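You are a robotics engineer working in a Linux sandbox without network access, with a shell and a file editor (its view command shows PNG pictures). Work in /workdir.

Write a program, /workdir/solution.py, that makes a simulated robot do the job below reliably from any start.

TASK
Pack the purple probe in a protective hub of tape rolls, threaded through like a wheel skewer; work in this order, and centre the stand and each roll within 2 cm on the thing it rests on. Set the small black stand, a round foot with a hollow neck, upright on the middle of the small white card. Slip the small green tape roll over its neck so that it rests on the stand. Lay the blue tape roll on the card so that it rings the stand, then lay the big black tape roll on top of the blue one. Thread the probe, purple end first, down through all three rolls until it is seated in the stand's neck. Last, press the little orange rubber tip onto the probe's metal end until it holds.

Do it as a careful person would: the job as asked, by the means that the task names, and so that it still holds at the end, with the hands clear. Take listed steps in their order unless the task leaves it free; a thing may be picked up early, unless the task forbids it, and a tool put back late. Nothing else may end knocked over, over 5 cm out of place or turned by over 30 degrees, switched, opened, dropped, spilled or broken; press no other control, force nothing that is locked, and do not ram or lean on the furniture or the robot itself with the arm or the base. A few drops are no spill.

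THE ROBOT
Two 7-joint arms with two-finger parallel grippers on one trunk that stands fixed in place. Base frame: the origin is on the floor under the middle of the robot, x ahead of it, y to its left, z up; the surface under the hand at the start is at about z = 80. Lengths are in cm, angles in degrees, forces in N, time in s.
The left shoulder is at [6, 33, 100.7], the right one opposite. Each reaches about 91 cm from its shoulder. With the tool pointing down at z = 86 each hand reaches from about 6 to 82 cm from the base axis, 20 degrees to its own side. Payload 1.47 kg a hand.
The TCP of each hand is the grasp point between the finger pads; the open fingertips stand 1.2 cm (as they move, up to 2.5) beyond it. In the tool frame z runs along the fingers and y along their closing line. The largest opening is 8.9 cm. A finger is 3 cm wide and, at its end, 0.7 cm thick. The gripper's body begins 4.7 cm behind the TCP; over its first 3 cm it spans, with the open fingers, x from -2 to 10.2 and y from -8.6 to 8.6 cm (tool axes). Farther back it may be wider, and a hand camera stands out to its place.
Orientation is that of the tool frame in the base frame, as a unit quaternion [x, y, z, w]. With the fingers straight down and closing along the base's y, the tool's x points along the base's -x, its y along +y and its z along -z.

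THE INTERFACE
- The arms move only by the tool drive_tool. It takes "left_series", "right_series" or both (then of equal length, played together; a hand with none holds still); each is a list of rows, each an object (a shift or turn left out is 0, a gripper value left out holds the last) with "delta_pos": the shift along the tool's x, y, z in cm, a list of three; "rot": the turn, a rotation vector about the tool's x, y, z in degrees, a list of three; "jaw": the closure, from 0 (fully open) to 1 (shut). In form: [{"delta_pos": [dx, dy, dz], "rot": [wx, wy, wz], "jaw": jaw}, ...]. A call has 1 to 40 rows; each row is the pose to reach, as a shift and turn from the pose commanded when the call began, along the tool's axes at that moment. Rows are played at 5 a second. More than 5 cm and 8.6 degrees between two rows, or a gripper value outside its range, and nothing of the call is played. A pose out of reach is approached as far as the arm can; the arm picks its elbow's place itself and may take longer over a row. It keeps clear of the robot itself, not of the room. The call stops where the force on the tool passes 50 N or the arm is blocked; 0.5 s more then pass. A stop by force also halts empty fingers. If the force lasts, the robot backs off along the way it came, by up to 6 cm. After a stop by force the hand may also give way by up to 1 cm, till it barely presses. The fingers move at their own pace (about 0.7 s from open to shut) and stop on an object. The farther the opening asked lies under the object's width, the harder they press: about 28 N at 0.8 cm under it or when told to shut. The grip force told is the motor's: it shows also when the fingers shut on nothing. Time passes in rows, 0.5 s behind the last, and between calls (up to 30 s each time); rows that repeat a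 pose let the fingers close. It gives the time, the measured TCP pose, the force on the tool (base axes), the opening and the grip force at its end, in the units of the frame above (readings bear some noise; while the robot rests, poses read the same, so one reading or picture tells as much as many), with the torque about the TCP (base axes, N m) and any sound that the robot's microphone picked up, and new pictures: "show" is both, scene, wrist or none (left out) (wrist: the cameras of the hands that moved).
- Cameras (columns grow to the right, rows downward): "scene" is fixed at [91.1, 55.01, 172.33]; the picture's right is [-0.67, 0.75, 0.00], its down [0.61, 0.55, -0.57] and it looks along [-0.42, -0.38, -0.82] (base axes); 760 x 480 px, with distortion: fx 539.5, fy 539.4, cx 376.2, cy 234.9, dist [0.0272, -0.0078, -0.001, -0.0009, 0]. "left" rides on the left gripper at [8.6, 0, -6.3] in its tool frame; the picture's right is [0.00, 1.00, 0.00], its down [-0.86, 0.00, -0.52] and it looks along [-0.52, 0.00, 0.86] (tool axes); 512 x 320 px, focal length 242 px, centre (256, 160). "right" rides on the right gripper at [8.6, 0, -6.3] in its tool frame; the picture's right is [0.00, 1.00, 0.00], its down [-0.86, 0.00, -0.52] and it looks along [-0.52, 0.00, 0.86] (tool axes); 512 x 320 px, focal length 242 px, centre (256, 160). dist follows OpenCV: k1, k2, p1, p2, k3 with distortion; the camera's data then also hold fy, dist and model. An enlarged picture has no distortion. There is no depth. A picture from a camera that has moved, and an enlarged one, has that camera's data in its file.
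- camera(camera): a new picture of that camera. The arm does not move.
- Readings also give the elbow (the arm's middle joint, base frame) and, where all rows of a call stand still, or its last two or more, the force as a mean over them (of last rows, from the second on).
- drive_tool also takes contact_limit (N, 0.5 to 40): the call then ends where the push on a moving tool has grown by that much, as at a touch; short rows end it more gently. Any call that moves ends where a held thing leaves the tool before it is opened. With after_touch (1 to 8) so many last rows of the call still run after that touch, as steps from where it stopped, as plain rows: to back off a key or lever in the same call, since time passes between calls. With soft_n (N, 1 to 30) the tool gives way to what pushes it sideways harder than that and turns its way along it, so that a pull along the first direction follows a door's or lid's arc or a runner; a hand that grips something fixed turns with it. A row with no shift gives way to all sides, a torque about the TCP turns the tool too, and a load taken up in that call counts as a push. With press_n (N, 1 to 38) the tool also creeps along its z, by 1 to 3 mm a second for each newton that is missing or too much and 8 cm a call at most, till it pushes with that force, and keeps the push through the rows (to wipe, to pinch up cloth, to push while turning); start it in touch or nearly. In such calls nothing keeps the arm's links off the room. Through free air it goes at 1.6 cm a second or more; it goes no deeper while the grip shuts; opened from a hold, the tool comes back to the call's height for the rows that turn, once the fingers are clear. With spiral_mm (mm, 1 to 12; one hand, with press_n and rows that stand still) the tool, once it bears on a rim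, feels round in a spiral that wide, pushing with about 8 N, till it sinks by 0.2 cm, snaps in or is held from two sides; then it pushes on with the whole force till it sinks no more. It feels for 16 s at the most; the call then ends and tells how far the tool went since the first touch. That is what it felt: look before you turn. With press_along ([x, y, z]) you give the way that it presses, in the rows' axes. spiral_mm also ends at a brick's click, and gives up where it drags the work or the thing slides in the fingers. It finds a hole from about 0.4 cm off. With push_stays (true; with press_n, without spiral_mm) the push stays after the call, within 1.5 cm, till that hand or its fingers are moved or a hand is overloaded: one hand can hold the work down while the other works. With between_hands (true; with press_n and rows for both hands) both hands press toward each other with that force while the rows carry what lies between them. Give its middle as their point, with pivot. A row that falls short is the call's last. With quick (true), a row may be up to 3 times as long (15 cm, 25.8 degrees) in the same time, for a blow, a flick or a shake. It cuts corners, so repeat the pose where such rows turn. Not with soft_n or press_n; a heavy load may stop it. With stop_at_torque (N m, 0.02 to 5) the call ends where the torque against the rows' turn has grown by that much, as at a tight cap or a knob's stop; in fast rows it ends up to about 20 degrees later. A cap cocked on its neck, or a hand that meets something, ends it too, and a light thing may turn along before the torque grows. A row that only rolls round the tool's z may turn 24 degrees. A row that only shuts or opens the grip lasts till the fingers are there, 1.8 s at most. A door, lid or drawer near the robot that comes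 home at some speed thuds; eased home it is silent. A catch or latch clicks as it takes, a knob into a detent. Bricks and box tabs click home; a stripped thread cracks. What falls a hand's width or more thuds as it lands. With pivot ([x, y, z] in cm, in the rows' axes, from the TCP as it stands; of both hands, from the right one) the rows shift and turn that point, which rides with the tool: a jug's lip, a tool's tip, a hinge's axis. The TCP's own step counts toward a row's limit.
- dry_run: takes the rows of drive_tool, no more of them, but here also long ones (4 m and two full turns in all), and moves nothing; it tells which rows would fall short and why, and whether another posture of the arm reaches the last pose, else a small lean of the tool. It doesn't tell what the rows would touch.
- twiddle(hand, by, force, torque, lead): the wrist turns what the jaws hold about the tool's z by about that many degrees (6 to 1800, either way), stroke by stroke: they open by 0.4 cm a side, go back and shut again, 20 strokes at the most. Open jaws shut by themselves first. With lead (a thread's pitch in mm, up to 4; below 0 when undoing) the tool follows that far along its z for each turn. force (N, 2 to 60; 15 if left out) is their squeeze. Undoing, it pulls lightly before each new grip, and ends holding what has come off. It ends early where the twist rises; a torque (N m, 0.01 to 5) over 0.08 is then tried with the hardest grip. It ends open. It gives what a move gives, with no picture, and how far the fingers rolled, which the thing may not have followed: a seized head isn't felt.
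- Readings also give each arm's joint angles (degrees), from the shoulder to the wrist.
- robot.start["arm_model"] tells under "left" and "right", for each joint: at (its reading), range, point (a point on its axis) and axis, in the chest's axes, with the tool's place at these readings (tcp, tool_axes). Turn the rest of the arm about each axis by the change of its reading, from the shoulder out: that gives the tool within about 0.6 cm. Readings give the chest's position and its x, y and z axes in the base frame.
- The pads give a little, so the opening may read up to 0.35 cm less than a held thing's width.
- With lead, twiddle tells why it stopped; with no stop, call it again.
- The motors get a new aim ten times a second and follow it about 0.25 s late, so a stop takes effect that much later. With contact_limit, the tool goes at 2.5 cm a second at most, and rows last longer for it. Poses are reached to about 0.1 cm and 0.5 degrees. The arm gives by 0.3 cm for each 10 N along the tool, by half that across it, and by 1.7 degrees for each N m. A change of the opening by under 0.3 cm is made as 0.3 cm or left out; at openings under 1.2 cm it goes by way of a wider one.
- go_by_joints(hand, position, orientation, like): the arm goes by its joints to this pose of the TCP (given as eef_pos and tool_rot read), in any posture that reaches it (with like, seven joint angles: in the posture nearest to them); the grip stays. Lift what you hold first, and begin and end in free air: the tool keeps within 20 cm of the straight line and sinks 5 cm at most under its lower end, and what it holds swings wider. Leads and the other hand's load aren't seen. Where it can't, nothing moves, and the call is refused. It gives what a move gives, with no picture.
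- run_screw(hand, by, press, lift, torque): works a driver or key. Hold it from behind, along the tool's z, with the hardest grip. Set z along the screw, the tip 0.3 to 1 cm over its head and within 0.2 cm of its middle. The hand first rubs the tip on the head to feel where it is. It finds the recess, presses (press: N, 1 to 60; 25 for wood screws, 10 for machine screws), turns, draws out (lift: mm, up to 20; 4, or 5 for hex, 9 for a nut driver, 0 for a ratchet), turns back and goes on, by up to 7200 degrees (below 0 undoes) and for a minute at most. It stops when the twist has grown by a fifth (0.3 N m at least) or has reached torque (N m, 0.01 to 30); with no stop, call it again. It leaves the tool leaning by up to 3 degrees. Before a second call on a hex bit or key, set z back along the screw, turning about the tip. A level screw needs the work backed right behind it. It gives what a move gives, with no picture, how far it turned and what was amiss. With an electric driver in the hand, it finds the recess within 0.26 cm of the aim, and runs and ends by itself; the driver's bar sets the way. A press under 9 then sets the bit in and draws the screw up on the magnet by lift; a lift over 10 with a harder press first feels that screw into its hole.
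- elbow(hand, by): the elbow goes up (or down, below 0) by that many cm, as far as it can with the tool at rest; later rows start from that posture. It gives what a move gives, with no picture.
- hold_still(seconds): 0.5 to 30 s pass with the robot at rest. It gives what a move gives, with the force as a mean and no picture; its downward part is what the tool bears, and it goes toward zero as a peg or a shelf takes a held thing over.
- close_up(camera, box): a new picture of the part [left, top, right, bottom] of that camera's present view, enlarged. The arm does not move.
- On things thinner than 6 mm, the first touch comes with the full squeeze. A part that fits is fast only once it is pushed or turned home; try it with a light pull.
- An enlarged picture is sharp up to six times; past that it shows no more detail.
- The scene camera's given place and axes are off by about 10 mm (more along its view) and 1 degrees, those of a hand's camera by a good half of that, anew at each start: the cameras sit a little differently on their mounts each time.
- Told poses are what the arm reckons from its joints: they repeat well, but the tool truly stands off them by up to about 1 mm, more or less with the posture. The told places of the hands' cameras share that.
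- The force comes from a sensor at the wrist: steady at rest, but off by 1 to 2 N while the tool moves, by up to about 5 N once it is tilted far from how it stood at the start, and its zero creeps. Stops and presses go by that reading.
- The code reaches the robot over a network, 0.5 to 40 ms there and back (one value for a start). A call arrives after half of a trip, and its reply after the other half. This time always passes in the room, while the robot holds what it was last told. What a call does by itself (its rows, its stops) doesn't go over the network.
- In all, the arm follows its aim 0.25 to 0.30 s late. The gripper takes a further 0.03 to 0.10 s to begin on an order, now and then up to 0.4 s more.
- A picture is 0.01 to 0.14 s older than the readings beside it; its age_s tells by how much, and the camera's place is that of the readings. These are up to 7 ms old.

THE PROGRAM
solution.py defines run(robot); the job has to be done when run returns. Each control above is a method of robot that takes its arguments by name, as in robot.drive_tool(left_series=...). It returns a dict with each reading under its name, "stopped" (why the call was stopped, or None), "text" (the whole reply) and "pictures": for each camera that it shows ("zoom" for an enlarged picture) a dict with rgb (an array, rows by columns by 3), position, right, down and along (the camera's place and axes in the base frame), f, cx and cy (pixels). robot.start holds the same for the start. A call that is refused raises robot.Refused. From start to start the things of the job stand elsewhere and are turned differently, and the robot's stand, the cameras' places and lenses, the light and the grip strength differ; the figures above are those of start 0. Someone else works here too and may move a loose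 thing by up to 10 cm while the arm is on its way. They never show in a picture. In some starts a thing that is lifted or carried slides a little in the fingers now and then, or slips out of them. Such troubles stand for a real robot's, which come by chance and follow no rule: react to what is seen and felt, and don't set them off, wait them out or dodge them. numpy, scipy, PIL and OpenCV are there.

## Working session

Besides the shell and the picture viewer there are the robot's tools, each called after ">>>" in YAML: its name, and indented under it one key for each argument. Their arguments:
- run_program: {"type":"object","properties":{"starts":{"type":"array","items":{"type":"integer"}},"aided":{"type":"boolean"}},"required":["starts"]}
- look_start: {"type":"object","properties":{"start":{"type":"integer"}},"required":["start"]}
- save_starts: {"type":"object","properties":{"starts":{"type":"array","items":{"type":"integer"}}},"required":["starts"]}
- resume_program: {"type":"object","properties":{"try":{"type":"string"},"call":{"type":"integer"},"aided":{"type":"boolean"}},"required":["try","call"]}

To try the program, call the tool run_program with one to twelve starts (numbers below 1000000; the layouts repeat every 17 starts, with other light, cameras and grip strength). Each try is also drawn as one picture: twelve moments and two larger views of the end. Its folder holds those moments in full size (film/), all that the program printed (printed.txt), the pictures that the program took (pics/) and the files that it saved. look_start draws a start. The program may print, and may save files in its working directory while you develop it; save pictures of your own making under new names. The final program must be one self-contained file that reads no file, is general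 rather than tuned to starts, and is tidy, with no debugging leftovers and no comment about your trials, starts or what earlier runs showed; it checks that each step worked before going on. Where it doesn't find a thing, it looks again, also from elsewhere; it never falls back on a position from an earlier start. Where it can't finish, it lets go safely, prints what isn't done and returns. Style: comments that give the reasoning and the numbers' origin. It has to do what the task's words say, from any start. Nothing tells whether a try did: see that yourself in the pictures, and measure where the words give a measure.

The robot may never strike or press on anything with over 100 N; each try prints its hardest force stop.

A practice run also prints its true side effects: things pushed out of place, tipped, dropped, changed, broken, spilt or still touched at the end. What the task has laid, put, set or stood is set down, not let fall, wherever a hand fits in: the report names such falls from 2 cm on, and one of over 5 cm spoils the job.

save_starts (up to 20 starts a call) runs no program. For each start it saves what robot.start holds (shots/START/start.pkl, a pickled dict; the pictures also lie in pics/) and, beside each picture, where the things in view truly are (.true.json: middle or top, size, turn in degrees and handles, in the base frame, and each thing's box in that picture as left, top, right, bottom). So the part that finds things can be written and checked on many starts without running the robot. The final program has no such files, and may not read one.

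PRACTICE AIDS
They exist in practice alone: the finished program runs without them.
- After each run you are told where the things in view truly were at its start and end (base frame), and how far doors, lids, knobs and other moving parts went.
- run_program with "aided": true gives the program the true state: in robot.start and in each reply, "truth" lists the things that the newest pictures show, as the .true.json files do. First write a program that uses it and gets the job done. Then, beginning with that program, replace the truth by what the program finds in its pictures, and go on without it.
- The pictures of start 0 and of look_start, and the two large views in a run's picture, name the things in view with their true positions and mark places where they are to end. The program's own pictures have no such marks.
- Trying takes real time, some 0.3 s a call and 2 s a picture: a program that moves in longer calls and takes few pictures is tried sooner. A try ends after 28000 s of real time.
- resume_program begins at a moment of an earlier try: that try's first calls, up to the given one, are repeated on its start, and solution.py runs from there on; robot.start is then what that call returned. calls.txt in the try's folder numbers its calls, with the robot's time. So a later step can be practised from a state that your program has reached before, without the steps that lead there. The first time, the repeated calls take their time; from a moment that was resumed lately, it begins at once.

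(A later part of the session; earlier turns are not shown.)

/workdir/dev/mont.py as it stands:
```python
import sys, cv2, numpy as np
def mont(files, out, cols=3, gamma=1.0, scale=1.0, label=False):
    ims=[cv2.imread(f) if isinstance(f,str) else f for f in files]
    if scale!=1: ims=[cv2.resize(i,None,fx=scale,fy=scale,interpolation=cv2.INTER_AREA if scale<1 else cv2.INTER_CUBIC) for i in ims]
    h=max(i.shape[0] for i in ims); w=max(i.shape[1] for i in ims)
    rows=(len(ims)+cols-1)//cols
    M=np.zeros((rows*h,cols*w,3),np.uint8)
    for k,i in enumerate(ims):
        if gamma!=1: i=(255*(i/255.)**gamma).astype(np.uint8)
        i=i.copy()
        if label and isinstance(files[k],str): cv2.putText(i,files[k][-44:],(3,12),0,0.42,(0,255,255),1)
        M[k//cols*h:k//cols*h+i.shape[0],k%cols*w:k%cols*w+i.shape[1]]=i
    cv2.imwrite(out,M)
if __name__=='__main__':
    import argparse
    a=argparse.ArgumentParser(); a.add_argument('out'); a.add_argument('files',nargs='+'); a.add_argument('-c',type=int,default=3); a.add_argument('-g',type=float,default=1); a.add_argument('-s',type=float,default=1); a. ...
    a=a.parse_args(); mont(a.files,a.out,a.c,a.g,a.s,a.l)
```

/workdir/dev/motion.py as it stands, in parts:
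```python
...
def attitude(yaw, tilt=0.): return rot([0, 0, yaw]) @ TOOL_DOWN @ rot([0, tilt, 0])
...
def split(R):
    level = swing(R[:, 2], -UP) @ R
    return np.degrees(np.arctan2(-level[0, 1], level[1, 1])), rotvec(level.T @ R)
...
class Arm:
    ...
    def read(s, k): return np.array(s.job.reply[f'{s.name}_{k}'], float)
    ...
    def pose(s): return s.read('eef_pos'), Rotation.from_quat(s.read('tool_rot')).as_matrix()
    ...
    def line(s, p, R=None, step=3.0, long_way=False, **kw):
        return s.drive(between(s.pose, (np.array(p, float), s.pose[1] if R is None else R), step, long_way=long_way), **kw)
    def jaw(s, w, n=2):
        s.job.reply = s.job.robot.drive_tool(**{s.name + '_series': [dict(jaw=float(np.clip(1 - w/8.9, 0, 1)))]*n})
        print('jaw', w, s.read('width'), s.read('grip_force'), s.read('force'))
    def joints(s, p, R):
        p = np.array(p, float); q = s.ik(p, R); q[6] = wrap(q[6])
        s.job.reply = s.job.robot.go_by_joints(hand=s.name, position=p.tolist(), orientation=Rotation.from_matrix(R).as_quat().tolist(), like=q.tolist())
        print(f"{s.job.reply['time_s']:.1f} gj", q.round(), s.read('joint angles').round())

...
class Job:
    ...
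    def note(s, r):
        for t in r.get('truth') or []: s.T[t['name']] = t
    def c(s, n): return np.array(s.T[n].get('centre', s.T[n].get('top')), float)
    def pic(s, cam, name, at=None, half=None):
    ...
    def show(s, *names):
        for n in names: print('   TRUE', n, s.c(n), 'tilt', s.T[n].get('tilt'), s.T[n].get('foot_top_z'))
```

```bash
cd /workdir; cut -c1-170 runs/007_start7/printed.txt | head -120; python3 dev/mont.py pics/a.png runs/007_start7/p0*.png -c 3 -l
```

```text
jaw 0 1.56 14.4 [-0.1 -0.5  0.1]
145.6 right err [ 0.01  0.03 -0.01] [-0.1  0.2  0.1] at [41.56 -2.64 98.49] F [-0.2 -0.1  0.4] w 1.56 J [ 12.  -1.  28. 115.   0.  66. -80.] elb 130.09 
146.3 right err [ 0.03  0.06 -0.03] [ 0.3 -0.   0.2] at [41.58 -2.61 96.97] F [ 0.2 -0.2  0. ] w 1.56 J [ 12.  -1.  28. 117.   0.  63. -80.] elb 130.0 
148.8 gj [   2.   -9.    0.  145.   73.   71. -133.] [   3.   -9.   -1.  145.   73.   71. -133.]
   TRUE touch probe [41.5 -2.7 87.3] tilt 0 [80.9, 93.7]
   TRUE rubber tip [41.5 -2.7 95.2] tilt 0 [94.1, 96.3]
149.6 right err [-0.02  0.01 -0.04] [-0.  -0.5 -0.5] at [41.98 -2.66 96.86] F [ 0.1 -0.4  0.4] w 1.56 J [ 12.   0.  28. 117.  -0.  63. -79.] elb 129.99 
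150.4 right err [0.05 0.01 0.1 ] [-0.1  0.2  0.1] at [42.05 -2.66 97.  ] F [-0.2 -0.2  0.3] w 1.56 J [ 12.   0.  28. 116.  -0.  64. -80.] elb 130.0 
OFFSET 0.45
[42.   -2.66 96.86] [-0.3  0.   0.3] 1.56 tip [42.  -2.7 95.1] 0 [94.0, 96.2] probe [41.5 -2.7 87.3] 0 
[42.   -2.7  96.77] [ 0.  -0.4  0.3] 1.56 tip [42.  -2.7 95. ] 0 [93.9, 96.1] probe [41.5 -2.7 87.3] 0 
[41.99 -2.68 96.58] [ 0.3 -0.2  0.2] 1.56 tip [42.  -2.7 94.8] 0 [93.7, 95.9] probe [41.5 -2.7 87.3] 0 
[42.   -2.67 96.55] [ 0.3 -0.2  2.1] 1.56 tip [42.  -2.7 94.8] 0 [93.7, 95.9] probe [41.5 -2.7 87.3] 0 
[42.02 -2.65 96.54] [ 0.1 -0.3  4.2] 1.56 tip [42.  -2.7 94.8] 0 [93.7, 95.9] probe [41.5 -2.7 87.3] 0 
[42.09 -2.6  96.53] [ 0.  -0.4  5.4] 1.56 tip [42.1 -2.6 94.8] 0 [93.7, 95.9] probe [41.5 -2.7 87.3] 0 
[42.1  -2.62 96.51] [-0.1 -0.3  6.8] 1.56 tip [42.1 -2.7 94.8] 1 [93.7, 95.9] probe [41.5 -2.7 87.3] 0 
[42.14 -2.6  96.49] [0.2 0.  8.3] 1.56 tip [42.1 -2.6 94.8] 1 [93.6, 95.9] probe [41.5 -2.7 87.3] 0 
[42.2  -2.58 96.42] [ 0.1 -0.4  9.2] 1.56 tip [42.2 -2.6 94.8] 3 [93.6, 95.9] probe [41.5 -2.7 87.3] 1 
[42.15 -2.59 96.4 ] [ 0.2 -0.5  9.6] 1.56 tip [42.1 -2.6 94.7] 4 [93.6, 95.9] probe [41.5 -2.7 87.3] 0 
[42.16 -2.59 96.4 ] [ 0.1 -0.6 11.3] 1.56 tip [42.1 -2.6 94.7] 4 [93.6, 95.9] probe [41.5 -2.7 87.3] 0 
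[42.2  -2.54 96.35] [ 0.  -0.6 12.8] 1.56 tip [42.2 -2.6 94.7] 4 [93.6, 95.9] probe [41.5 -2.6 87.3] 1 
[42.22 -2.5  96.31] [-0.2 -0.5 13.9] 1.56 tip [42.2 -2.5 94.7] 5 [93.6, 95.9] probe [41.5 -2.6 87.3] 1 
[42.25 -2.54 96.3 ] [-0.2 -0.7 15.8] 1.56 tip [42.2 -2.6 94.7] 5 [93.5, 95.9] probe [41.5 -2.6 87.3] 1 
[42.23 -2.49 96.31] [ 0.2 -0.6 16.6] 1.56 tip [42.2 -2.5 94.7] 5 [93.5, 95.9] probe [41.5 -2.6 87.3] 1 
[42.2  -2.49 96.17] [ 0.1 -0.8 17.1] 1.56 tip [42.2 -2.5 94.7] 5 [93.5, 95.9] probe [41.5 -2.6 87.3] 1 
[42.3  -2.47 96.18] [-0.4 -1.1 18.8] 1.56 tip [42.3 -2.5 94.7] 5 [93.5, 95.9] probe [41.6 -2.6 87.3] 1 
[42.28 -2.46 96.17] [-0.3 -1.5 21.5] 1.56 tip [42.3 -2.5 94.7] 5 [93.5, 95.9] probe [41.5 -2.6 87.3] 1 
164.7 right err [-0.22 -0.19 -1.26] [-0.1  0.6 -0. ] at [41.78 -2.86 96.24] F [ 0.6 -0.3  3.1] w 1.56 J [ 12.   0.  28. 117.   0.  63. -80.] elb 129.97 
165.4 right err [-0.07 -0.02 -0.13] [-0.4  0.2 -0. ] at [41.78 -2.69 96.77] F [ 0.3 -0.4  0.2] w 1.56 J [ 12.   0.  28. 116.  -0.  64. -79.] elb 129.97 
166.2 right err [ 0.05 -0.05  0.03] [-0.1 -0.1 -0. ] at [41.9  -2.72 96.93] F [ 0.1 -0.6  0. ] w 1.56 J [ 12.   0.  28. 117.  -0.  63. -80.] elb 130.0 
OFFSET 0.3
[41.91 -2.73 96.8 ] [ 0.1 -0.1  0. ] 1.56 tip [41.9 -2.8 95.4] 5 [94.2, 96.5] probe [41.5 -2.7 87.3] 0 
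[41.9  -2.72 96.69] [0.6 0.1 0.2] 1.56 tip [41.9 -2.8 95.2] 4 [94.1, 96.4] probe [41.5 -2.7 87.3] 0 
[41.89 -2.74 96.59] [ 0.3 -0.2  0.1] 1.56 tip [41.9 -2.8 95.1] 4 [94.0, 96.3] probe [41.5 -2.7 87.3] 0 
[41.88 -2.72 96.5 ] [ 0.2 -0.3  0.2] 1.56 tip [41.9 -2.8 95. ] 4 [93.9, 96.2] probe [41.5 -2.7 87.3] 0 
[41.88 -2.77 96.37] [ 0.  -0.3  0.5] 1.56 tip [41.9 -2.8 94.9] 4 [93.7, 96.1] probe [41.5 -2.7 87.3] 0 
[41.86 -2.62 96.25] [ 0.3 -0.4  0.4] 1.56 tip [41.8 -2.7 94.8] 4 [93.6, 96.0] probe [41.5 -2.7 87.3] 0 
[41.92 -2.6  96.25] [ 0.1 -0.3  3.6] 1.56 tip [41.9 -2.7 94.8] 4 [93.6, 96.0] probe [41.5 -2.7 87.3] 0 
[41.92 -2.63 96.24] [ 0.3 -0.5  5.3] 1.56 tip [41.9 -2.7 94.8] 4 [93.6, 95.9] probe [41.5 -2.7 87.3] 0 
[42.01 -2.6  96.22] [ 0.1 -0.7  7. ] 1.56 tip [42.  -2.7 94.8] 4 [93.6, 95.9] probe [41.5 -2.7 87.3] 1 
[41.98 -2.55 96.22] [-0.1 -0.7  8.5] 1.56 tip [42.  -2.6 94.8] 4 [93.6, 95.9] probe [41.5 -2.6 87.3] 1 
[41.99 -2.61 96.21] [ 0.  -0.7 10. ] 1.56 tip [42.  -2.7 94.8] 4 [93.6, 95.9] probe [41.5 -2.7 87.3] 0 
[42.01 -2.56 96.18] [ 0.1 -0.8 10.9] 1.56 tip [42.  -2.6 94.7] 4 [93.6, 95.9] probe [41.5 -2.6 87.3] 1 
[42.08 -2.54 96.19] [-0.2 -0.9 12.3] 1.56 tip [42.1 -2.6 94.7] 4 [93.6, 95.9] probe [41.5 -2.6 87.3] 1 
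[42.09 -2.55 96.18] [-0.4 -0.8 14.3] 1.56 tip [42.1 -2.6 94.7] 4 [93.6, 95.9] probe [41.5 -2.6 87.3] 1 
[42.08 -2.51 96.07] [-0.1 -0.9 13.6] 1.56 tip [42.1 -2.6 94.7] 5 [93.6, 95.9] probe [41.5 -2.6 87.3] 1 
[42.13 -2.53 96.  ] [-1.3 -2.2 16.6] 1.56 tip [42.1 -2.6 94.7] 5 [93.6, 95.9] probe [41.6 -2.6 87.3] 1 
[42.13 -2.54 96.  ] [-0.5 -2.  17.4] 1.56 tip [42.1 -2.6 94.7] 5 [93.6, 95.9] probe [41.6 -2.6 87.3] 1 
[42.13 -2.53 96.  ] [-0.9 -2.2 19. ] 1.56 tip [42.1 -2.6 94.7] 5 [93.6, 95.9] probe [41.6 -2.6 87.3] 1 
[42.   -2.58 95.36] [-0.2 -0.9 10.9] 1.52 tip [42.  -2.7 94.7] 5 [93.6, 95.9] probe [41.5 -2.6 87.3] 1 
[42.08 -2.55 95.33] [-0.1 -0.9 13.2] 1.52 tip [42.1 -2.6 94.7] 5 [93.6, 95.9] probe [41.6 -2.6 87.3] 1 
[42.07 -2.53 95.33] [-0.3 -1.6 14.9] 1.52 tip [42.1 -2.6 94.7] 5 [93.6, 95.9] probe [41.6 -2.6 87.3] 1 
[42.07 -2.51 95.32] [-0.7 -1.9 16.6] 1.52 tip [42.1 -2.6 94.7] 5 [93.6, 95.9] probe [41.6 -2.6 87.3] 1 
184.0 right err [-0.18 -0.19 -1.02] [-0.2  0.5 -0. ] at [41.67 -2.86 96.48] F [ 0.3 -0.3  0.3] w 1.52 J [ 12.   0.  28. 117.   0.  63. -80.] elb 129.99 
184.7 right err [-0.03  0.05  0.02] [ 0.   0.3 -0. ] at [41.72 -2.62 96.92] F [ 0.2 -0.4  0.3] w 1.52 J [ 12.   0.  28. 117.   0.  64. -80.] elb 129.98 
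185.6 right err [0.07 0.   0.  ] [ 0.1 -0.5 -0. ] at [41.82 -2.67 96.9 ] F [-0.2 -0.2  0.4] w 1.52 J [ 12.  -0.  28. 117.   0.  63. -80.] elb 129.98 
OFFSET 0.2
[41.81 -2.7  96.72] [ 0.3 -0.2  0.2] 1.52 tip [41.8 -2.8 96.1] 5 [94.9, 97.3] probe [41.5 -2.7 87.3] 0 
[41.82 -2.67 96.61] [ 0.2 -0.3  0.6] 1.52 tip [41.8 -2.8 96. ] 5 [94.8, 97.2] probe [41.5 -2.7 87.3] 0 
[41.81 -2.7  96.5 ] [ 0.1 -0.4  0.4] 1.52 tip [41.8 -2.8 95.9] 5 [94.7, 97.1] probe [41.5 -2.7 87.3] 0 
[41.8  -2.68 96.38] [ 0.1 -0.1  0.7] 1.52 tip [41.8 -2.8 95.8] 5 [94.6, 97.0] probe [41.5 -2.7 87.3] 0 
[41.79 -2.72 96.26] [ 0.5 -0.5  0.5] 1.52 tip [41.8 -2.8 95.7] 5 [94.5, 96.8] probe [41.5 -2.7 87.3] 0 
[41.8  -2.68 96.15] [ 0.3 -0.2  0.4] 1.52 tip [41.8 -2.8 95.6] 5 [94.4, 96.7] probe [41.5 -2.7 87.3] 0 
[41.78 -2.69 96.04] [ 0.2 -0.1  0.2] 1.52 tip [41.8 -2.8 95.4] 5 [94.3, 96.6] probe [41.5 -2.7 87.3] 0 
[41.8  -2.7  95.95] [-0.1 -0.5  0.2] 1.52 tip [41.8 -2.8 95.3] 5 [94.2, 96.5] probe [41.5 -2.7 87.3] 0 
[41.79 -2.69 95.78] [ 0.  -0.4  0.1] 1.52 tip [41.8 -2.8 95.2] 5 [94.0, 96.4] probe [41.5 -2.7 87.3] 0 
[41.8  -2.7  95.68] [-0.2 -0.5  0. ] 1.52 tip [41.8 -2.8 95.1] 5 [93.9, 96.3] probe [41.5 -2.7 87.3] 0 
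[41.82 -2.7  95.6 ] [ 0.2 -0.4  0.2] 1.52 tip [41.8 -2.8 95. ] 5 [93.8, 96.2] probe [41.5 -2.7 87.3] 0 
[41.8  -2.69 95.38] [ 0.1 -0.5  1.2] 1.52 tip [41.8 -2.8 94.8] 5 [93.6, 96.0] probe [41.5 -2.7 87.3] 0 
[41.8  -2.68 95.37] [ 0.2 -0.4  2.3] 1.52 tip [41.8 -2.8 94.8] 5 [93.6, 96.0] probe [41.5 -2.7 87.3] 0 
[41.83 -2.66 95.36] [-0.2 -0.8  4.2] 1.52 tip [41.8 -2.8 94.8] 5 [93.6, 95.9] probe [41.5 -2.7 87.3] 0 
[41.86 -2.64 95.37] [-0.1 -0.7  5.9] 1.52 tip [41.9 -2.7 94.8] 5 [93.6, 95.9] probe [41.5 -2.6 87.3] 0 
[41.88 -2.65 95.37] [-0.3 -0.9  7.4] 1.52 tip [41.9 -2.7 94.8] 5 [93.6, 95.9] probe [41.5 -2.6 87.3] 0 
[41.91 -2.65 95.36] [-0.3 -0.3  8.9] 1.52 tip [41.9 -2.7 94.7] 5 [93.6, 95.9] probe [41.5 -2.6 87.3] 0 
[41.92 -2.56 95.36] [-0.3 -0.8 10.5] 1.52 tip [41.9 -2.6 94.7] 5 [93.6, 95.9] probe [41.5 -2.6 87.3] 1 
[41.96 -2.59 95.35] [-0.4 -0.6 12. ] 1.52 tip [42.  -2.7 94.7] 5 [93.6, 95.9] probe [41.5 -2.6 87.3] 1 
[42.   -2.54 95.34] [-0.3 -1.5 14.9] 1.52 tip [42.  -2.6 94.7] 5 [93.6, 95.9] probe [41.6 -2.6 87.3] 1 
[42.05 -2.54 95.34] [-0.9 -2.1 16.5] 1.52 tip [42.1 -2.6 94.7] 5 [93.6, 95.9] probe [41.6 -2.6 87.3] 1 
[42.02 -2.54 95.34] [-0.9 -1.9 17.7] 1.52 tip [42.  -2.6 94.7] 5 [93.6, 95.9] probe [41.6 -2.6 87.3] 1 
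202.9 right err [-0.23 -0.21 -1.22] [-0.3  0.7  0.3] at [41.52 -2.88 96.28] F [ 0.6 -0.2  0.3] w 1.52 J [ 12.   0.  28. 117.   0.  63. -80.] elb 130.0 
203.7 right err [0.   0.16 0.12] [-0.2 -0.   0.2] at [41.65 -2.51 97.02] F [ 0.3 -0.6  0.2] w 1.52 J [ 13.  -0.  28. 117.  -0.  64. -80.] elb 130.0 
204.4 right err [ 0.07 -0.07 -0.03] [ 0.3  0.2 -0.3] at [41.72 -2.74 96.87] F [ 0.2 -0.2  0.4] w 1.52 J [ 12.  -0.  28. 117.   0.  63. -80.] elb 130.0 
OFFSET 0.1
[41.72 -2.73 96.78] [0.1 0.  0.2] 1.52 tip [41.8 -2.8 96.2] 5 [95.0, 97.4] probe [41.5 -2.6 87.3] 0 
[41.75 -2.74 96.65] [ 0.  -0.3  0.2] 1.52 tip [41.7 -2.8 96.1] 5 [94.9, 97.2] probe [41.5 -2.6 87.3] 0 
[41.71 -2.72 96.53] [ 0.1 -0.2  0.3] 1.52 tip [41.7 -2.8 95.9] 5 [94.8, 97.1] probe [41.5 -2.6 87.3] 0 
[41.73 -2.76 96.43] [ 0.  -0.3  0.3] 1.52 tip [41.7 -2.8 95.8] 5 [94.7, 97.0] probe [41.5 -2.6 87.3] 0 
[41.73 -2.73 96.32] [ 0.2 -0.6  0.5] 1.52 tip [41.7 -2.8 95.7] 5 [94.5, 96.9] probe [41.5 -2.6 87.3] 0 
[41.73 -2.76 96.2 ] [ 0.  -0.3  0.1] 1.52 tip [41.7 -2.8 95.6] 5 [94.4, 96.8] probe [41.5 -2.6 87.3] 0 
[41.71 -2.77 96.09] [ 0.1 -0.3  0. ] 1.52 tip [41.7 -2.8 95.5] 5 [94.3, 96.7] probe [41.5 -2.6 87.3] 0 
[41.7  -2.77 95.87] [ 0.2 -0.5  0.2] 1.52 tip [41.7 -2.9 95.3] 5 [94.1, 96.5] probe [41.5 -2.6 87.3] 0 
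[41.71 -2.76 95.77] [ 0.3 -0.4  0.3] 1.52 tip [41.7 -2.9 95.2] 5 [94.0, 96.3] probe [41.5 -2.6 87.3] 0 
[41.7  -2.76 95.65] [-0.1  0.   0.1] 1.52 tip [41.7 -2.9 95.1] 5 [93.9, 96.2] probe [41.5 -2.6 87.3] 0 
[41.72 -2.77 95.55] [ 0.1 -0.2  0.4] 1.52 tip [41.7 -2.9 94.9] 5 [93.8, 96.1] probe [41.5 -2.6 87.3] 0 
[41.68 -2.77 95.44] [ 0.4 -0.2  0.2] 1.52 tip [41.7 -2.9 94.8] 5 [93.6, 96.0] probe [41.5 -2.6 87.3] 0 
[41.71 -2.77 95.36] [0.4 0.1 1.1] 1.52 tip [41.7 -2.9 94.8] 5 [93.6, 96.0] probe [41.5 -2.6 87.3] 0 
[41.71 -2.76 95.35] [ 0.4 -0.1  2.7] 1.52 tip [41.7 -2.8 94.8] 5 [93.6, 95.9] probe [41.5 -2.6 87.3] 0 
[41.74 -2.74 95.34] [ 0.2 -0.3  4.3] 1.52 tip [41.7 -2.8 94.7] 5 [93.6, 95.9] probe [41.5 -2.6 87.3] 0 
[41.78 -2.74 95.34] [-0.3 -0.7  7.4] 1.52 tip [41.8 -2.8 94.7] 5 [93.6, 95.9] probe [41.5 -2.6 87.3] 0 
[41.75 -2.69 95.33] [ 0.  -0.8  8.5] 1.52 tip [41.8 -2.8 94.7] 5 [93.6, 95.9] probe [41.5 -2.6 87.3] 0 
[41.84 -2.65 95.34] [-0.1 -0.7 10.4] 1.52 tip [41.9 -2.7 94.7] 5 [93.6, 95.9] probe [41.6 -2.6 87.3] 1 
[41.79 -2.62 95.34] [ 0.  -0.8 11.6] 1.52 tip [41.8 -2.7 94.7] 5 [93.5, 95.9] probe [41.5 -2.6 87.3] 1 
[41.84 -2.64 95.33] [ 0.  -0.8 13.2] 1.52 tip [41.9 -2.7 94.7] 5 [93.5, 95.9] probe [41.6 -2.6 87.3] 1 
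[41.85 -2.6  95.33] [ 0.  -1.7 14.9] 1.52 tip [41.9 -2.7 94.7] 5 [93.5, 95.9] probe [41.5 -2.6 87.3] 1 
[41.91 -2.6  95.3 ] [ 0.2 -1.9 17.9] 1.52 tip [41.9 -2.7 94.7] 5 [93.5, 95.9] probe [41.6 -2.6 87.3] 1 
221.7 right err [-0.28 -0.14 -1.03] [-0.2  0.3  0.3] at [41.37 -2.81 96.47] F [ 0.2 -0.6  0. ] w 1.52 J [ 13.  -0.  28. 118.   0.  63. -80.] elb 130.0 
222.5 right err [ 0.05 -0.04 -0.01] [-0.2  0.3  0.3] at [41.6  -2.71 96.89] F [ 0.2 -0.3  0. ] w 1.52 J [ 13.   0.  28. 117.   0.  64. -80.] elb 130.02 
223.4 right err [ 0.05  0.06 -0.03] [ 0.1  0.1 -0.4] at [41.6  -2.61 96.87] F [-0.2 -0.2  0.1] w 1.52 J [ 13.  -0.  28. 117.   0.  63. -79.] elb 130.0 
OFFSET 0
[41.55 -2.57 96.77] [0.  0.1 0.4] 1.52 tip [41.6 -2.7 96.2] 5 [95.0, 97.3] probe [41.6 -2.6 87.3] 0 
[41.56 -2.59 96.64] [0.3 0.1 0.5] 1.52 tip [41.6 -2.7 96. ] 5 [94.9, 97.2] probe [41.6 -2.6 87.3] 0 
[41.56 -2.59 96.54] [0.4 0.1 0.4] 1.52 tip [41.6 -2.7 95.9] 5 [94.8, 97.1] probe [41.6 -2.6 87.3] 0 
[41.55 -2.6  96.42] [ 0.3 -0.2  0.6] 1.52 tip [41.6 -2.7 95.8] 5 [94.6, 97.0] probe [41.6 -2.6 87.3] 0 
[41.55 -2.6  96.3 ] [ 0.3 -0.2  0.2] 1.52 tip [41.6 -2.7 95.7] 5 [94.5, 96.9] probe [41.6 -2.6 87.3] 0 
[41.54 -2.6  96.19] [ 0.2 -0.1  0.4] 1.52 tip [41.6 -2.7 95.6] 5 [94.4, 96.8] probe [41.6 -2.6 87.3] 0 
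[41.53 -2.59 96.07] [0.1 0.  0.3] 1.52 tip [41.5 -2.7 95.5] 5 [94.3, 96.7] probe [41.6 -2.6 87.3] 0 
[41.52 -2.59 95.97] [ 0.3 -0.1  0.2] 1.52 tip [41.5 -2.7 95.4] 5 [94.2, 96.5] probe [41.6 -2.6 87.3] 0 
[41.53 -2.61 95.85] [ 0.4 -0.2  0.1] 1.52 tip [41.5 -2.7 95.2] 5 [94.1, 96.4] probe [41.6 -2.6 87.3] 0 
[41.53 -2.59 95.76] [ 0.4 -0.3  0.2] 1.52 tip [41.6 -2.7 95.1] 5 [93.9, 96.3] probe [41.6 -2.6 87.3] 0 
[41.55 -2.6  95.61] [ 0.2 -0.4  0.3] 1.52 tip [41.6 -2.7 95. ] 5 [93.8, 96.2] probe [41.6 -2.6 87.3] 0 
```

```bash
cd /workdir; cat > solution.py <<'EOF'
import sys; sys.path.insert(0, '/workdir/dev')
from motion import *
def run(robot):
    j = Job(robot); L, R = j.L, j.R
    ST, CA, GR, BL, BK, PR, TP = 'probe stand', 'test log card', 'insulating tape', 'masking tape', 'duct tape', 'touch probe', 'rubber tip'
    A = attitude(-60)
    x, y = 41.53, -2.62
    R.jaw(0)
    R.line([x, y, 98.5], A); R.line([x, y, 97], A)
    L.joints([41.5, 12, 96], attitude(90, 65))
    j.pic('left', 'side', np.array([41.5, -2.7, 93.5]), 2.5); j.show(PR, TP)
    def step(dz, **kw):
        j.reply = robot.drive_tool(right_series=[dict(delta_pos=[0, 0, dz])], **kw); j.note(j.reply)
        extra = {k: v for k, v in j.reply.items() if not k.startswith(('left', 'right', 'chest', 'text', 'truth', 'time', 'pictures')) and v}
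        print(R.pose[0], R.read('force'), R.read('width'), 'tip', j.c(TP), j.T[TP]['tilt'], j.T[TP]['foot_top_z'], 'probe', j.c(PR), j.T[PR]['tilt'], extra, j.reply['text'].split('\n')[-1][:80] if 'chest' not in j.reply['text'].split('\n')[-1] else '')
    step(0.3)
    for F in [1.2, 3, 5, 7, 10, 13]:
        print('UP TO', F); n = 0
        while n < 30:
            step(0.1); n += 1
            if R.read('force')[2] > F: break
        print('LIFT'); step(-0.8); step(0.4)
EOF
```

```text
(no output)
```

>>> resume_program:
  try: "runs/005_start7"
  call: 89
  aided: true

```text
start 7: the program ran to its end; ended at 190 s after 60 calls; force stops 0; side effects: probe/cap is still touched; picture: runs/008_start7/film.png
truly, at the start (base frame, cm): probe stand middle [62.0, 6.7, 82.7], turned 70.0 degrees; test log card middle [41.4, -2.7, 80.0], turned -73.0 degrees; insulating tape middle [46.2, 16.0, 80.9], turned -137.0 degrees; masking tape middle [44.0, 35.7, 81.2], turned 147.0 degrees; duct tape middle [50.1, -46.1, 82.4], turned -144.0 degrees; touch probe middle [40.6, -20.0, 80.8], turned -90.0 degrees; probe stand well top [62.0, 6.7, 80.8], turned 70.0 degrees; plus jog button middle [64.2, 27.3, 85.6], slid to -0.0 (shut 0.0, open 0.4); minus jog button middle [64.2, 31.3, 85.6], slid to -0.0 (shut 0.0, open 0.4); sweep button middle [64.2, 35.7, 85.6], slid to -0.0 (shut 0.0, open 0.4); stop knob middle [69.3, 24.9, 87.9], slid to 0.0 (shut 0.0, open 0.8); rubber tip middle [58.0, -12.0, 81.1], turned -90.0 degrees; speed dial middle [68.9, 37.3, 86.1], turned to 40.0 degrees (shut -40.0, open 40.0); angle dial middle [73.1, 30.7, 86.1], turned to 120.0 degrees (shut -120.0, open 120.0); meter switch middle [66.3, -26.7, 85.7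], turned to 60.0 degrees (shut 0.0, open 60.0); log button middle [63.7, -33.5, 85.2], slid to -0.0 (shut 0.0, open 0.4)
truly, at the end (base frame, cm): probe stand middle [41.4, -2.8, 82.8], turned 71.0 degrees; test log card middle [41.4, -2.7, 80.0], turned -73.0 degrees; insulating tape middle [51.7, 16.1, 80.9], turned -137.0 degrees; masking tape middle [41.3, -2.9, 81.3], turned 148.0 degrees; duct tape middle [41.4, -2.9, 85.0], turned -146.0 degrees; touch probe middle [41.5, -2.6, 87.3], turned 152.0 degrees; probe stand well top [41.4, -2.8, 80.9], turned 71.0 degrees; rubber tip middle [41.6, -2.5, 93.9], turned -83.0 degrees; plus jog button middle [64.2, 27.3, 85.6], slid to -0.0 (shut 0.0, open 0.4); minus jog button middle [64.2, 31.3, 85.6], slid to -0.0 (shut 0.0, open 0.4); stop knob middle [69.3, 24.9, 87.9], slid to 0.0 (shut 0.0, open 0.8); sweep button middle [64.2, 35.7, 85.6], slid to -0.0 (shut 0.0, open 0.4); meter switch middle [66.3, -26.7, 85.7], turned to 60.0 degrees (shut 0.0, open 60.0); home button middle [64.2, 39.7, 85.6], slid to -0.0 (shut 0.0, open 0.4); speed dial middle [68.9, 37.3, 86.1], turned to 40.0 degrees (shut -40.0, open 40.0); turntable middle [80.4, 0.0, 90.9], turned to 90.0 degrees (shut 0.0, open 90.0)
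truly, parts that move: plus jog button slides from 0 (shut) to 4 (open) mm: -0 at the start, -0 to -0 on the way, -0 at the end; minus jog button slides from 0 (shut) to 4 (open) mm: -0 at the start, -0 to -0 on the way, -0 at the end; sweep button slides from 0 (shut) to 4 (open) mm: -0 at the start, -0 to -0 on the way, -0 at the end; stop knob slides from 0 (shut) to 8 (open) mm: 0 at the start, 0 to 0 on the way, 0 at the end; speed dial turns from -40 (shut) to 40 (open) degrees: 40 at the start, 40 to 40 on the way, 40 at the end; angle dial turns from -120 (shut) to 120 (open) degrees: 120 at the start, 120 to 120 on the way, 120 at the end; meter switch turns from 0 (shut) to 60 (open) degrees: 60 at the start, 60 to 60 on the way, 60 at the end; log button slides from 0 (shut) to 4 (open) mm: -0 at the start, -0 to -0 on the way, -0 at the end
.5 -2.7 87.3] 1 {} 
[41.56 -2.64 95.99] [ 0.1 -0.1  0.5] 1.56 tip [41.5 -2.7 94.2] 1 [93.1, 95.3] probe [41.5 -2.7 87.3] 0 {} 
[41.55 -2.65 95.87] [ 0.3 -0.4  0.5] 1.56 tip [41.5 -2.7 94.1] 1 [93.0, 95.2] probe [41.5 -2.7 87.3] 0 {} 
[41.56 -2.66 95.77] [-0.1 -0.5  0.2] 1.56 tip [41.5 -2.7 94. ] 1 [92.9, 95.1] probe [41.5 -2.7 87.3] 0 {} 
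[41.56 -2.66 95.66] [ 0.3 -0.2  0.4] 1.56 tip [41.5 -2.7 93.9] 1 [92.8, 95.0] probe [41.5 -2.7 87.3] 0 {} 
[41.56 -2.64 95.63] [ 0.1 -0.3  2.1] 1.56 tip [41.5 -2.7 93.9] 1 [92.8, 95.0] probe [41.5 -2.7 87.3] 0 {} 
[41.56 -2.64 95.62] [ 0.2 -0.5  2.9] 1.56 tip [41.5 -2.7 93.9] 1 [92.8, 95.0] probe [41.5 -2.7 87.3] 0 {} 
[41.59 -2.61 95.62] [ 0.  -0.5  4.2] 1.56 tip [41.6 -2.6 93.9] 0 [92.8, 95.0] probe [41.5 -2.7 87.3] 0 {} 
[41.65 -2.56 95.62] [-0.3 -0.4  6.1] 1.56 tip [41.6 -2.6 93.9] 0 [92.8, 95.0] probe [41.6 -2.7 87.3] 1 {} 
[41.66 -2.57 95.61] [-0.1 -0.5  7.4] 1.56 tip [41.7 -2.6 93.9] 0 [92.8, 95.0] probe [41.6 -2.7 87.3] 1 {} 
[41.69 -2.55 95.61] [-0.4 -0.6  8.9] 1.56 tip [41.7 -2.6 93.9] 0 [92.8, 95.0] probe [41.6 -2.6 87.3] 1 {} 
[41.66 -2.52 95.49] [-0.1 -0.4  9.4] 1.56 tip [41.7 -2.6 93.9] 0 [92.8, 95.0] probe [41.6 -2.6 87.3] 1 {} 
[41.66 -2.55 95.48] [-0.2 -0.3 10.1] 1.56 tip [41.7 -2.6 93.9] 0 [92.8, 95.0] probe [41.6 -2.7 87.3] 1 {} 
LIFT
[41.54 -2.68 95.66] [ 0.  -0.4  0. ] 1.56 tip [41.5 -2.7 94. ] 0 [92.9, 95.1] probe [41.5 -2.7 87.3] 0 {} 
[41.59 -2.55 95.51] [ 0.  -0.6  4. ] 1.56 tip [41.6 -2.6 93.9] 0 [92.8, 95.0] probe [41.5 -2.6 87.3] 1 {} 
UP TO 13
[41.6  -2.56 95.5 ] [ 0.1 -0.4  5. ] 1.56 tip [41.6 -2.6 93.9] 0 [92.8, 95.0] probe [41.5 -2.6 87.3] 1 {} 
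[41.62 -2.57 95.49] [-0.1 -0.3  6.6] 1.56 tip [41.6 -2.6 93.9] 0 [92.8, 95.0] probe [41.6 -2.6 87.3] 1 {} 
[41.67 -2.54 95.49] [-0.3 -0.7  7.8] 1.56 tip [41.7 -2.6 93.9] 0 [92.8, 95.0] probe [41.6 -2.6 87.3] 1 {} 
[41.68 -2.56 95.48] [-0.2 -0.6  9.2] 1.56 tip [41.7 -2.6 93.9] 0 [92.8, 95.0] probe [41.6 -2.6 87.3] 1 {} 
[41.66 -2.52 95.48] [-0.2 -0.7 10.8] 1.56 tip [41.7 -2.5 93.9] 0 [92.8, 95.0] probe [41.6 -2.6 87.3] 1 {} 
[41.69 -2.48 95.45] [-0.5 -1.4 12.4] 1.56 tip [41.7 -2.5 93.9] 0 [92.8, 95.0] probe [41.6 -2.6 87.3] 1 {} 
[41.71 -2.47 95.44] [-1.7 -1.7 14.4] 1.56 tip [41.7 -2.5 93.9] 0 [92.8, 94.9] probe [41.6 -2.6 87.3] 1 {} 
LIFT
[41.55 -2.56 95.51] [ 0.5 -0.4  2.9] 1.56 tip [41.5 -2.6 93.9] 0 [92.8, 95.0] probe [41.5 -2.6 87.3] 0 {} 
[41.6  -2.52 95.49] [ 0.1 -0.7  8.3] 1.56 tip [41.6 -2.5 93.9] 0 [92.8, 95.0] probe [41.5 -2.6 87.3] 1 {}
```

```bash
cd /workdir; cut -c1-170 runs/008_start7/printed.txt | head -80
```

```text
jaw 0 1.56 14.4 [-0.1 -0.5  0.1]
145.6 right err [ 0.01  0.06 -0.09] [-0.1  0.1 -0. ] at [41.54 -2.56 98.41] F [-0.1 -0.4  0.2] w 1.56 J [ 12.  -1.  28. 115.   0.  66. -80.] elb 130.1 
146.3 right err [-0.02  0.06  0.15] [ 0.1  0.1 -0. ] at [41.51 -2.56 97.15] F [-0.2  0.1  0. ] w 1.56 J [ 12.  -0.  28. 117.   0.  64. -80.] elb 130.0 
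148.8 gj [   2.   -9.    0.  145.   73.   71. -133.] [   4.   -9.   -2.  145.   73.   71. -133.]
   TRUE touch probe [41.5 -2.7 87.3] tilt 0 [80.9, 93.7]
   TRUE rubber tip [41.5 -2.6 95.4] tilt 0 [94.3, 96.5]
[41.58 -2.59 96.81] [-0.1 -0.1  0.2] 1.56 tip [41.5 -2.6 95.1] 0 [94.0, 96.1] probe [41.5 -2.7 87.3] 0 {} 
UP TO 1.2
[41.56 -2.6  96.64] [-0.1 -0.4 -0.1] 1.56 tip [41.5 -2.6 94.9] 0 [93.8, 96.0] probe [41.5 -2.7 87.3] 0 {} 
[41.56 -2.6  96.53] [ 0.2 -0.2  0.2] 1.56 tip [41.5 -2.6 94.8] 0 [93.7, 95.9] probe [41.5 -2.7 87.3] 0 {} 
[41.57 -2.59 96.52] [-0.1 -0.4  2.3] 1.56 tip [41.6 -2.6 94.8] 0 [93.7, 95.9] probe [41.5 -2.7 87.3] 0 {} 
LIFT
[41.5  -2.66 97.27] [ 0.2 -0.1  0.2] 1.56 tip [41.5 -2.7 95.5] 0 [94.4, 96.6] probe [41.5 -2.7 87.3] 0 {} 
[41.51 -2.63 96.85] [ 0.3  0.1 -0.3] 1.56 tip [41.5 -2.7 95.1] 0 [94.0, 96.2] probe [41.5 -2.7 87.3] 0 {} 
UP TO 3
[41.5  -2.64 96.76] [ 0.4  0.1 -0.3] 1.56 tip [41.5 -2.7 95. ] 0 [93.9, 96.1] probe [41.5 -2.7 87.3] 0 {} 
[41.51 -2.63 96.64] [ 0.  -0.1  0.1] 1.56 tip [41.5 -2.7 94.9] 0 [93.8, 96.0] probe [41.5 -2.7 87.3] 0 {} 
[41.51 -2.65 96.55] [ 0.2 -0.2  0.3] 1.56 tip [41.5 -2.7 94.8] 0 [93.7, 95.9] probe [41.5 -2.7 87.3] 0 {} 
[41.52 -2.64 96.54] [ 0.  -0.3  1.9] 1.56 tip [41.5 -2.7 94.8] 0 [93.7, 95.9] probe [41.5 -2.7 87.3] 0 {} 
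[41.54 -2.62 96.53] [ 0.1 -0.4  4.3] 1.56 tip [41.5 -2.6 94.8] 0 [93.7, 95.9] probe [41.5 -2.7 87.3] 0 {} 
LIFT
[41.47 -2.66 97.14] [-0.1 -0.4  0.2] 1.56 tip [41.5 -2.7 95.4] 0 [94.3, 96.5] probe [41.5 -2.7 87.3] 0 {} 
[41.53 -2.63 96.79] [-0.2 -0.3  0.3] 1.56 tip [41.5 -2.6 95. ] 0 [94.0, 96.1] probe [41.5 -2.7 87.3] 0 {} 
UP TO 5
[41.54 -2.62 96.71] [ 0.2 -0.5  0.3] 1.56 tip [41.5 -2.6 94.9] 0 [93.8, 96.0] probe [41.5 -2.7 87.3] 0 {} 
[41.53 -2.61 96.59] [ 0.1 -0.4  0.1] 1.56 tip [41.5 -2.6 94.8] 0 [93.7, 95.9] probe [41.5 -2.7 87.3] 0 {} 
[41.54 -2.6  96.55] [ 0.1 -0.2  1.6] 1.56 tip [41.5 -2.6 94.8] 0 [93.7, 95.9] probe [41.5 -2.7 87.3] 0 {} 
[41.57 -2.58 96.54] [ 0.  -0.5  4. ] 1.56 tip [41.5 -2.6 94.8] 0 [93.7, 95.9] probe [41.5 -2.7 87.3] 0 {} 
[41.56 -2.58 96.54] [ 0.3 -0.6  3.9] 1.56 tip [41.5 -2.6 94.8] 0 [93.7, 95.9] probe [41.5 -2.7 87.3] 0 {} 
[41.62 -2.57 96.5 ] [-0.4 -0.9  6.7] 1.56 tip [41.6 -2.6 94.8] 0 [93.7, 95.9] probe [41.5 -2.7 87.3] 0 {} 
LIFT
[41.54 -2.65 96.94] [ 0.2 -0.3  0.1] 1.56 tip [41.5 -2.7 95.2] 0 [94.1, 96.3] probe [41.5 -2.7 87.3] 0 {} 
[41.56 -2.62 96.53] [ 0.3 -0.2  0.6] 1.56 tip [41.5 -2.7 94.8] 0 [93.7, 95.9] probe [41.5 -2.7 87.3] 0 {} 
UP TO 7
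[41.56 -2.61 96.53] [ 0.2 -0.4  2.1] 1.56 tip [41.5 -2.7 94.8] 0 [93.7, 95.9] probe [41.5 -2.7 87.3] 0 {} 
[41.58 -2.59 96.52] [ 0.2 -0.5  4.1] 1.56 tip [41.6 -2.6 94.8] 0 [93.7, 95.9] probe [41.5 -2.7 87.3] 0 {} 
[41.58 -2.59 96.52] [ 0.  -0.5  4.2] 1.56 tip [41.6 -2.6 94.8] 0 [93.7, 95.9] probe [41.5 -2.7 87.3] 0 {} 
[41.63 -2.58 96.52] [-0.1 -0.5  6. ] 1.56 tip [41.6 -2.6 94.8] 0 [93.7, 95.9] probe [41.5 -2.7 87.3] 0 {} 
[41.63 -2.59 96.51] [ 0.  -0.3  7. ] 1.56 tip [41.6 -2.6 94.8] 0 [93.7, 95.9] probe [41.5 -2.7 87.3] 0 {} 
[41.66 -2.58 96.5 ] [ 0.  -0.7  8.4] 1.56 tip [41.7 -2.6 94.8] 0 [93.7, 95.9] probe [41.5 -2.7 87.3] 0 {} 
LIFT
[41.56 -2.66 96.74] [ 0.1 -0.5  0.2] 1.56 tip [41.5 -2.7 95. ] 1 [93.9, 96.1] probe [41.5 -2.7 87.3] 0 {} 
[41.57 -2.62 96.52] [ 0.3 -0.4  3. ] 1.56 tip [41.6 -2.7 94.8] 1 [93.7, 95.9] probe [41.5 -2.7 87.3] 0 {} 
UP TO 10
[41.61 -2.6  96.52] [ 0.4 -0.1  4.1] 1.56 tip [41.6 -2.6 94.8] 1 [93.7, 95.9] probe [41.5 -2.7 87.3] 1 {} 
[41.62 -2.55 96.51] [ 0.  -0.4  5.7] 1.56 tip [41.6 -2.6 94.8] 0 [93.7, 95.9] probe [41.5 -2.7 87.3] 1 {} 
[41.63 -2.57 96.5 ] [ 0.  -0.2  7.1] 1.56 tip [41.6 -2.6 94.8] 0 [93.7, 95.9] probe [41.5 -2.7 87.3] 1 {} 
[41.56 -2.64 95.99] [ 0.1 -0.1  0.5] 1.56 tip [41.5 -2.7 94.2] 1 [93.1, 95.3] probe [41.5 -2.7 87.3] 0 {} 
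[41.55 -2.65 95.87] [ 0.3 -0.4  0.5] 1.56 tip [41.5 -2.7 94.1] 1 [93.0, 95.2] probe [41.5 -2.7 87.3] 0 {} 
[41.56 -2.66 95.77] [-0.1 -0.5  0.2] 1.56 tip [41.5 -2.7 94. ] 1 [92.9, 95.1] probe [41.5 -2.7 87.3] 0 {} 
[41.56 -2.66 95.66] [ 0.3 -0.2  0.4] 1.56 tip [41.5 -2.7 93.9] 1 [92.8, 95.0] probe [41.5 -2.7 87.3] 0 {} 
[41.56 -2.64 95.63] [ 0.1 -0.3  2.1] 1.56 tip [41.5 -2.7 93.9] 1 [92.8, 95.0] probe [41.5 -2.7 87.3] 0 {} 
[41.56 -2.64 95.62] [ 0.2 -0.5  2.9] 1.56 tip [41.5 -2.7 93.9] 1 [92.8, 95.0] probe [41.5 -2.7 87.3] 0 {} 
[41.59 -2.61 95.62] [ 0.  -0.5  4.2] 1.56 tip [41.6 -2.6 93.9] 0 [92.8, 95.0] probe [41.5 -2.7 87.3] 0 {} 
[41.65 -2.56 95.62] [-0.3 -0.4  6.1] 1.56 tip [41.6 -2.6 93.9] 0 [92.8, 95.0] probe [41.6 -2.7 87.3] 1 {} 
[41.66 -2.57 95.61] [-0.1 -0.5  7.4] 1.56 tip [41.7 -2.6 93.9] 0 [92.8, 95.0] probe [41.6 -2.7 87.3] 1 {} 
[41.69 -2.55 95.61] [-0.4 -0.6  8.9] 1.56 tip [41.7 -2.6 93.9] 0 [92.8, 95.0] probe [41.6 -2.6 87.3] 1 {} 
[41.66 -2.52 95.49] [-0.1 -0.4  9.4] 1.56 tip [41.7 -2.6 93.9] 0 [92.8, 95.0] probe [41.6 -2.6 87.3] 1 {} 
[41.66 -2.55 95.48] [-0.2 -0.3 10.1] 1.56 tip [41.7 -2.6 93.9] 0 [92.8, 95.0] probe [41.6 -2.7 87.3] 1 {} 
LIFT
[41.54 -2.68 95.66] [ 0.  -0.4  0. ] 1.56 tip [41.5 -2.7 94. ] 0 [92.9, 95.1] probe [41.5 -2.7 87.3] 0 {} 
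[41.59 -2.55 95.51] [ 0.  -0.6  4. ] 1.56 tip [41.6 -2.6 93.9] 0 [92.8, 95.0] probe [41.5 -2.6 87.3] 1 {} 
UP TO 13
[41.6  -2.56 95.5 ] [ 0.1 -0.4  5. ] 1.56 tip [41.6 -2.6 93.9] 0 [92.8, 95.0] probe [41.5 -2.6 87.3] 1 {} 
[41.62 -2.57 95.49] [-0.1 -0.3  6.6] 1.56 tip [41.6 -2.6 93.9] 0 [92.8, 95.0] probe [41.6 -2.6 87.3] 1 {} 
[41.67 -2.54 95.49] [-0.3 -0.7  7.8] 1.56 tip [41.7 -2.6 93.9] 0 [92.8, 95.0] probe [41.6 -2.6 87.3] 1 {} 
[41.68 -2.56 95.48] [-0.2 -0.6  9.2] 1.56 tip [41.7 -2.6 93.9] 0 [92.8, 95.0] probe [41.6 -2.6 87.3] 1 {} 
[41.66 -2.52 95.48] [-0.2 -0.7 10.8] 1.56 tip [41.7 -2.5 93.9] 0 [92.8, 95.0] probe [41.6 -2.6 87.3] 1 {} 
[41.69 -2.48 95.45] [-0.5 -1.4 12.4] 1.56 tip [41.7 -2.5 93.9] 0 [92.8, 95.0] probe [41.6 -2.6 87.3] 1 {} 
[41.71 -2.47 95.44] [-1.7 -1.7 14.4] 1.56 tip [41.7 -2.5 93.9] 0 [92.8, 94.9] probe [41.6 -2.6 87.3] 1 {} 
LIFT
[41.55 -2.56 95.51] [ 0.5 -0.4  2.9] 1.56 tip [41.5 -2.6 93.9] 0 [92.8, 95.0] probe [41.5 -2.6 87.3] 0 {} 
[41.6  -2.52 95.49] [ 0.1 -0.7  8.3] 1.56 tip [41.6 -2.5 93.9] 0 [92.8, 95.0] probe [41.5 -2.6 87.3] 1 {} 
```

```bash
cd /workdir; python3 - <<'EOF'
s=open('solution.py').read()
i=s.index('    step(0.3)')
s=s[:i]+'''    step(0.3)
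    for F in [2.5, 5, 8, 11, 14, 17, 20]:
        print('UP TO', F); n = 0
        while n < 40:
            step(0.15); n += 1
            if (R.read('force')[2] > F and j.c(TP)[2] < 94.2) or R.read('force')[2] > 21: break
        print('LIFT'); step(-(R.read('force')[2]*0.075 + 1.3))
        if j.c(PR)[2] > 87.6: break
'''
s=s.replace('x, y = 41.53, -2.62','x, y = 41.5, -2.7')
open('solution.py','w').write(s)
EOF
```

```text
(no output)
```

>>> resume_program:
  try: "runs/005_start7"
  call: 89
  aided: true

```text
start 7: the program ran to its end; ended at 156 s after 15 calls; force stops 0; side effects: probe/cap is still touched; picture: runs/009_start7/film.png
truly, at the start (base frame, cm): probe stand middle [62.0, 6.7, 82.7], turned 70.0 degrees; test log card middle [41.4, -2.7, 80.0], turned -73.0 degrees; insulating tape middle [46.2, 16.0, 80.9], turned -137.0 degrees; masking tape middle [44.0, 35.7, 81.2], turned 147.0 degrees; duct tape middle [50.1, -46.1, 82.4], turned -144.0 degrees; touch probe middle [40.6, -20.0, 80.8], turned -90.0 degrees; probe stand well top [62.0, 6.7, 80.8], turned 70.0 degrees; plus jog button middle [64.2, 27.3, 85.6], slid to -0.0 (shut 0.0, open 0.4); minus jog button middle [64.2, 31.3, 85.6], slid to -0.0 (shut 0.0, open 0.4); sweep button middle [64.2, 35.7, 85.6], slid to -0.0 (shut 0.0, open 0.4); stop knob middle [69.3, 24.9, 87.9], slid to 0.0 (shut 0.0, open 0.8); rubber tip middle [58.0, -12.0, 81.1], turned -90.0 degrees; speed dial middle [68.9, 37.3, 86.1], turned to 40.0 degrees (shut -40.0, open 40.0); angle dial middle [73.1, 30.7, 86.1], turned to 120.0 degrees (shut -120.0, open 120.0); meter switch middle [66.3, -26.7, 85.7], turned to 60.0 degrees (shut 0.0, open 60.0); log button middle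 [63.7, -33.5, 85.2], slid to -0.0 (shut 0.0, open 0.4)
truly, at the end (base frame, cm): probe stand middle [41.4, -2.8, 82.8], turned 71.0 degrees; test log card middle [41.4, -2.7, 80.0], turned -73.0 degrees; insulating tape middle [51.7, 16.1, 80.9], turned -137.0 degrees; masking tape middle [41.3, -2.9, 81.3], turned 148.0 degrees; duct tape middle [41.4, -2.9, 85.0], turned -146.0 degrees; touch probe middle [41.4, -2.7, 88.7], turned 151.0 degrees; probe stand well top [41.4, -2.8, 80.9], turned 71.0 degrees; rubber tip middle [41.5, -2.8, 95.3], turned -85.0 degrees; plus jog button middle [64.2, 27.3, 85.6], slid to -0.0 (shut 0.0, open 0.4); minus jog button middle [64.2, 31.3, 85.6], slid to -0.0 (shut 0.0, open 0.4); stop knob middle [69.3, 24.9, 87.9], slid to 0.0 (shut 0.0, open 0.8); sweep button middle [64.2, 35.7, 85.6], slid to -0.0 (shut 0.0, open 0.4); meter switch middle [66.3, -26.7, 85.7], turned to 60.0 degrees (shut 0.0, open 60.0); home button middle [64.2, 39.7, 85.6], slid to -0.0 (shut 0.0, open 0.4); speed dial middle [68.9, 37.3, 86.1], turned to 40.0 degrees (shut -40.0, open 40.0); turntable middle [80.4, 0.0, 90.9], turned to 90.0 degrees (shut 0.0, open 90.0)
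truly, parts that move: plus jog button slides from 0 (shut) to 4 (open) mm: -0 at the start, -0 to -0 on the way, -0 at the end; minus jog button slides from 0 (shut) to 4 (open) mm: -0 at the start, -0 to -0 on the way, -0 at the end; sweep button slides from 0 (shut) to 4 (open) mm: -0 at the start, -0 to -0 on the way, -0 at the end; stop knob slides from 0 (shut) to 8 (open) mm: 0 at the start, 0 to 0 on the way, 0 at the end; speed dial turns from -40 (shut) to 40 (open) degrees: 40 at the start, 40 to 40 on the way, 40 at the end; angle dial turns from -120 (shut) to 120 (open) degrees: 120 at the start, 120 to 120 on the way, 120 at the end; meter switch turns from 0 (shut) to 60 (open) degrees: 60 at the start, 60 to 60 on the way, 60 at the end; log button slides from 0 (shut) to 4 (open) mm: -0 at the start, -0 to -0 on the way, -0 at the end
jaw 0 1.56 14.4 [-0.1 -0.5  0.1]
145.6 right err [0.   0.1  0.01] [-0.2  0.1  0.1] at [41.5  -2.6  98.51] F [-0.1 -0.2  0.4] w 1.56 J [ 12.  -1.  28. 115.   0.  66. -80.] elb 130.09 
146.3 right err [ 0.05 -0.08  0.03] [ 0.3 -0.2  0.1] at [41.55 -2.78 97.03] F [ 0.  -0.3 -0.1] w 1.56 J [ 12.  -1.  28. 117.   1.  63. -80.] elb 130.1 
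148.8 gj [   2.   -9.    0.  145.   73.   71. -133.] [   3.   -9.   -1.  145.   73.   71. -133.]
   TRUE touch probe [41.5 -2.7 87.3] tilt 0 [80.9, 93.7]
   TRUE rubber tip [41.5 -2.8 95.2] tilt 0 [94.1, 96.3]
[41.55 -2.77 96.63] [ 0.1 -0.5  0.3] 1.56 tip [41.5 -2.8 94.9] 0 [93.8, 96.0] probe [41.5 -2.7 87.3] 0 {} 
UP TO 2.5
[41.54 -2.75 96.54] [-0.1 -0.3  0.8] 1.56 tip [41.5 -2.8 94.8] 0 [93.7, 95.9] probe [41.5 -2.7 87.3] 0 {} 
[41.58 -2.71 96.53] [-0.4 -0.4  3.8] 1.56 tip [41.6 -2.7 94.8] 0 [93.7, 95.9] probe [41.5 -2.7 87.3] 0 {} 
[41.57 -2.73 96.52] [-0.3 -0.4  5. ] 1.56 tip [41.6 -2.8 94.8] 1 [93.7, 95.9] probe [41.5 -2.7 87.3] 0 {} 
[41.66 -2.67 96.51] [-0.3 -0.5  6.7] 1.56 tip [41.6 -2.7 94.8] 1 [93.7, 95.9] probe [41.5 -2.7 87.3] 1 {} 
[41.53 -2.72 95.83] [0.1 0.  0. ] 1.56 tip [41.5 -2.8 94.1] 6 [92.9, 95.3] probe [41.5 -2.7 87.3] 0 {} 
[41.53 -2.72 95.81] [-0.2 -0.2  1.1] 1.56 tip [41.5 -2.8 94.1] 6 [92.9, 95.3] probe [41.4 -2.7 87.3] 1 {} 
[41.54 -2.69 95.67] [-0.3  0.1  2. ] 1.56 tip [41.5 -2.7 94. ] 6 [92.8, 95.2] probe [41.4 -2.6 87.3] 1 {} 
[41.55 -2.68 95.62] [-0.3  0.   4.1] 1.56 tip [41.5 -2.7 93.9] 6 [92.7, 95.1] probe [41.4 -2.6 87.3] 1 {} 
LIFT
[41.48 -2.74 97.02] [ 0.   0.1 -0.9] 1.56 tip [41.5 -2.8 95.3] 6 [94.1, 96.5] probe [41.4 -2.7 88.7] 1 {}
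```

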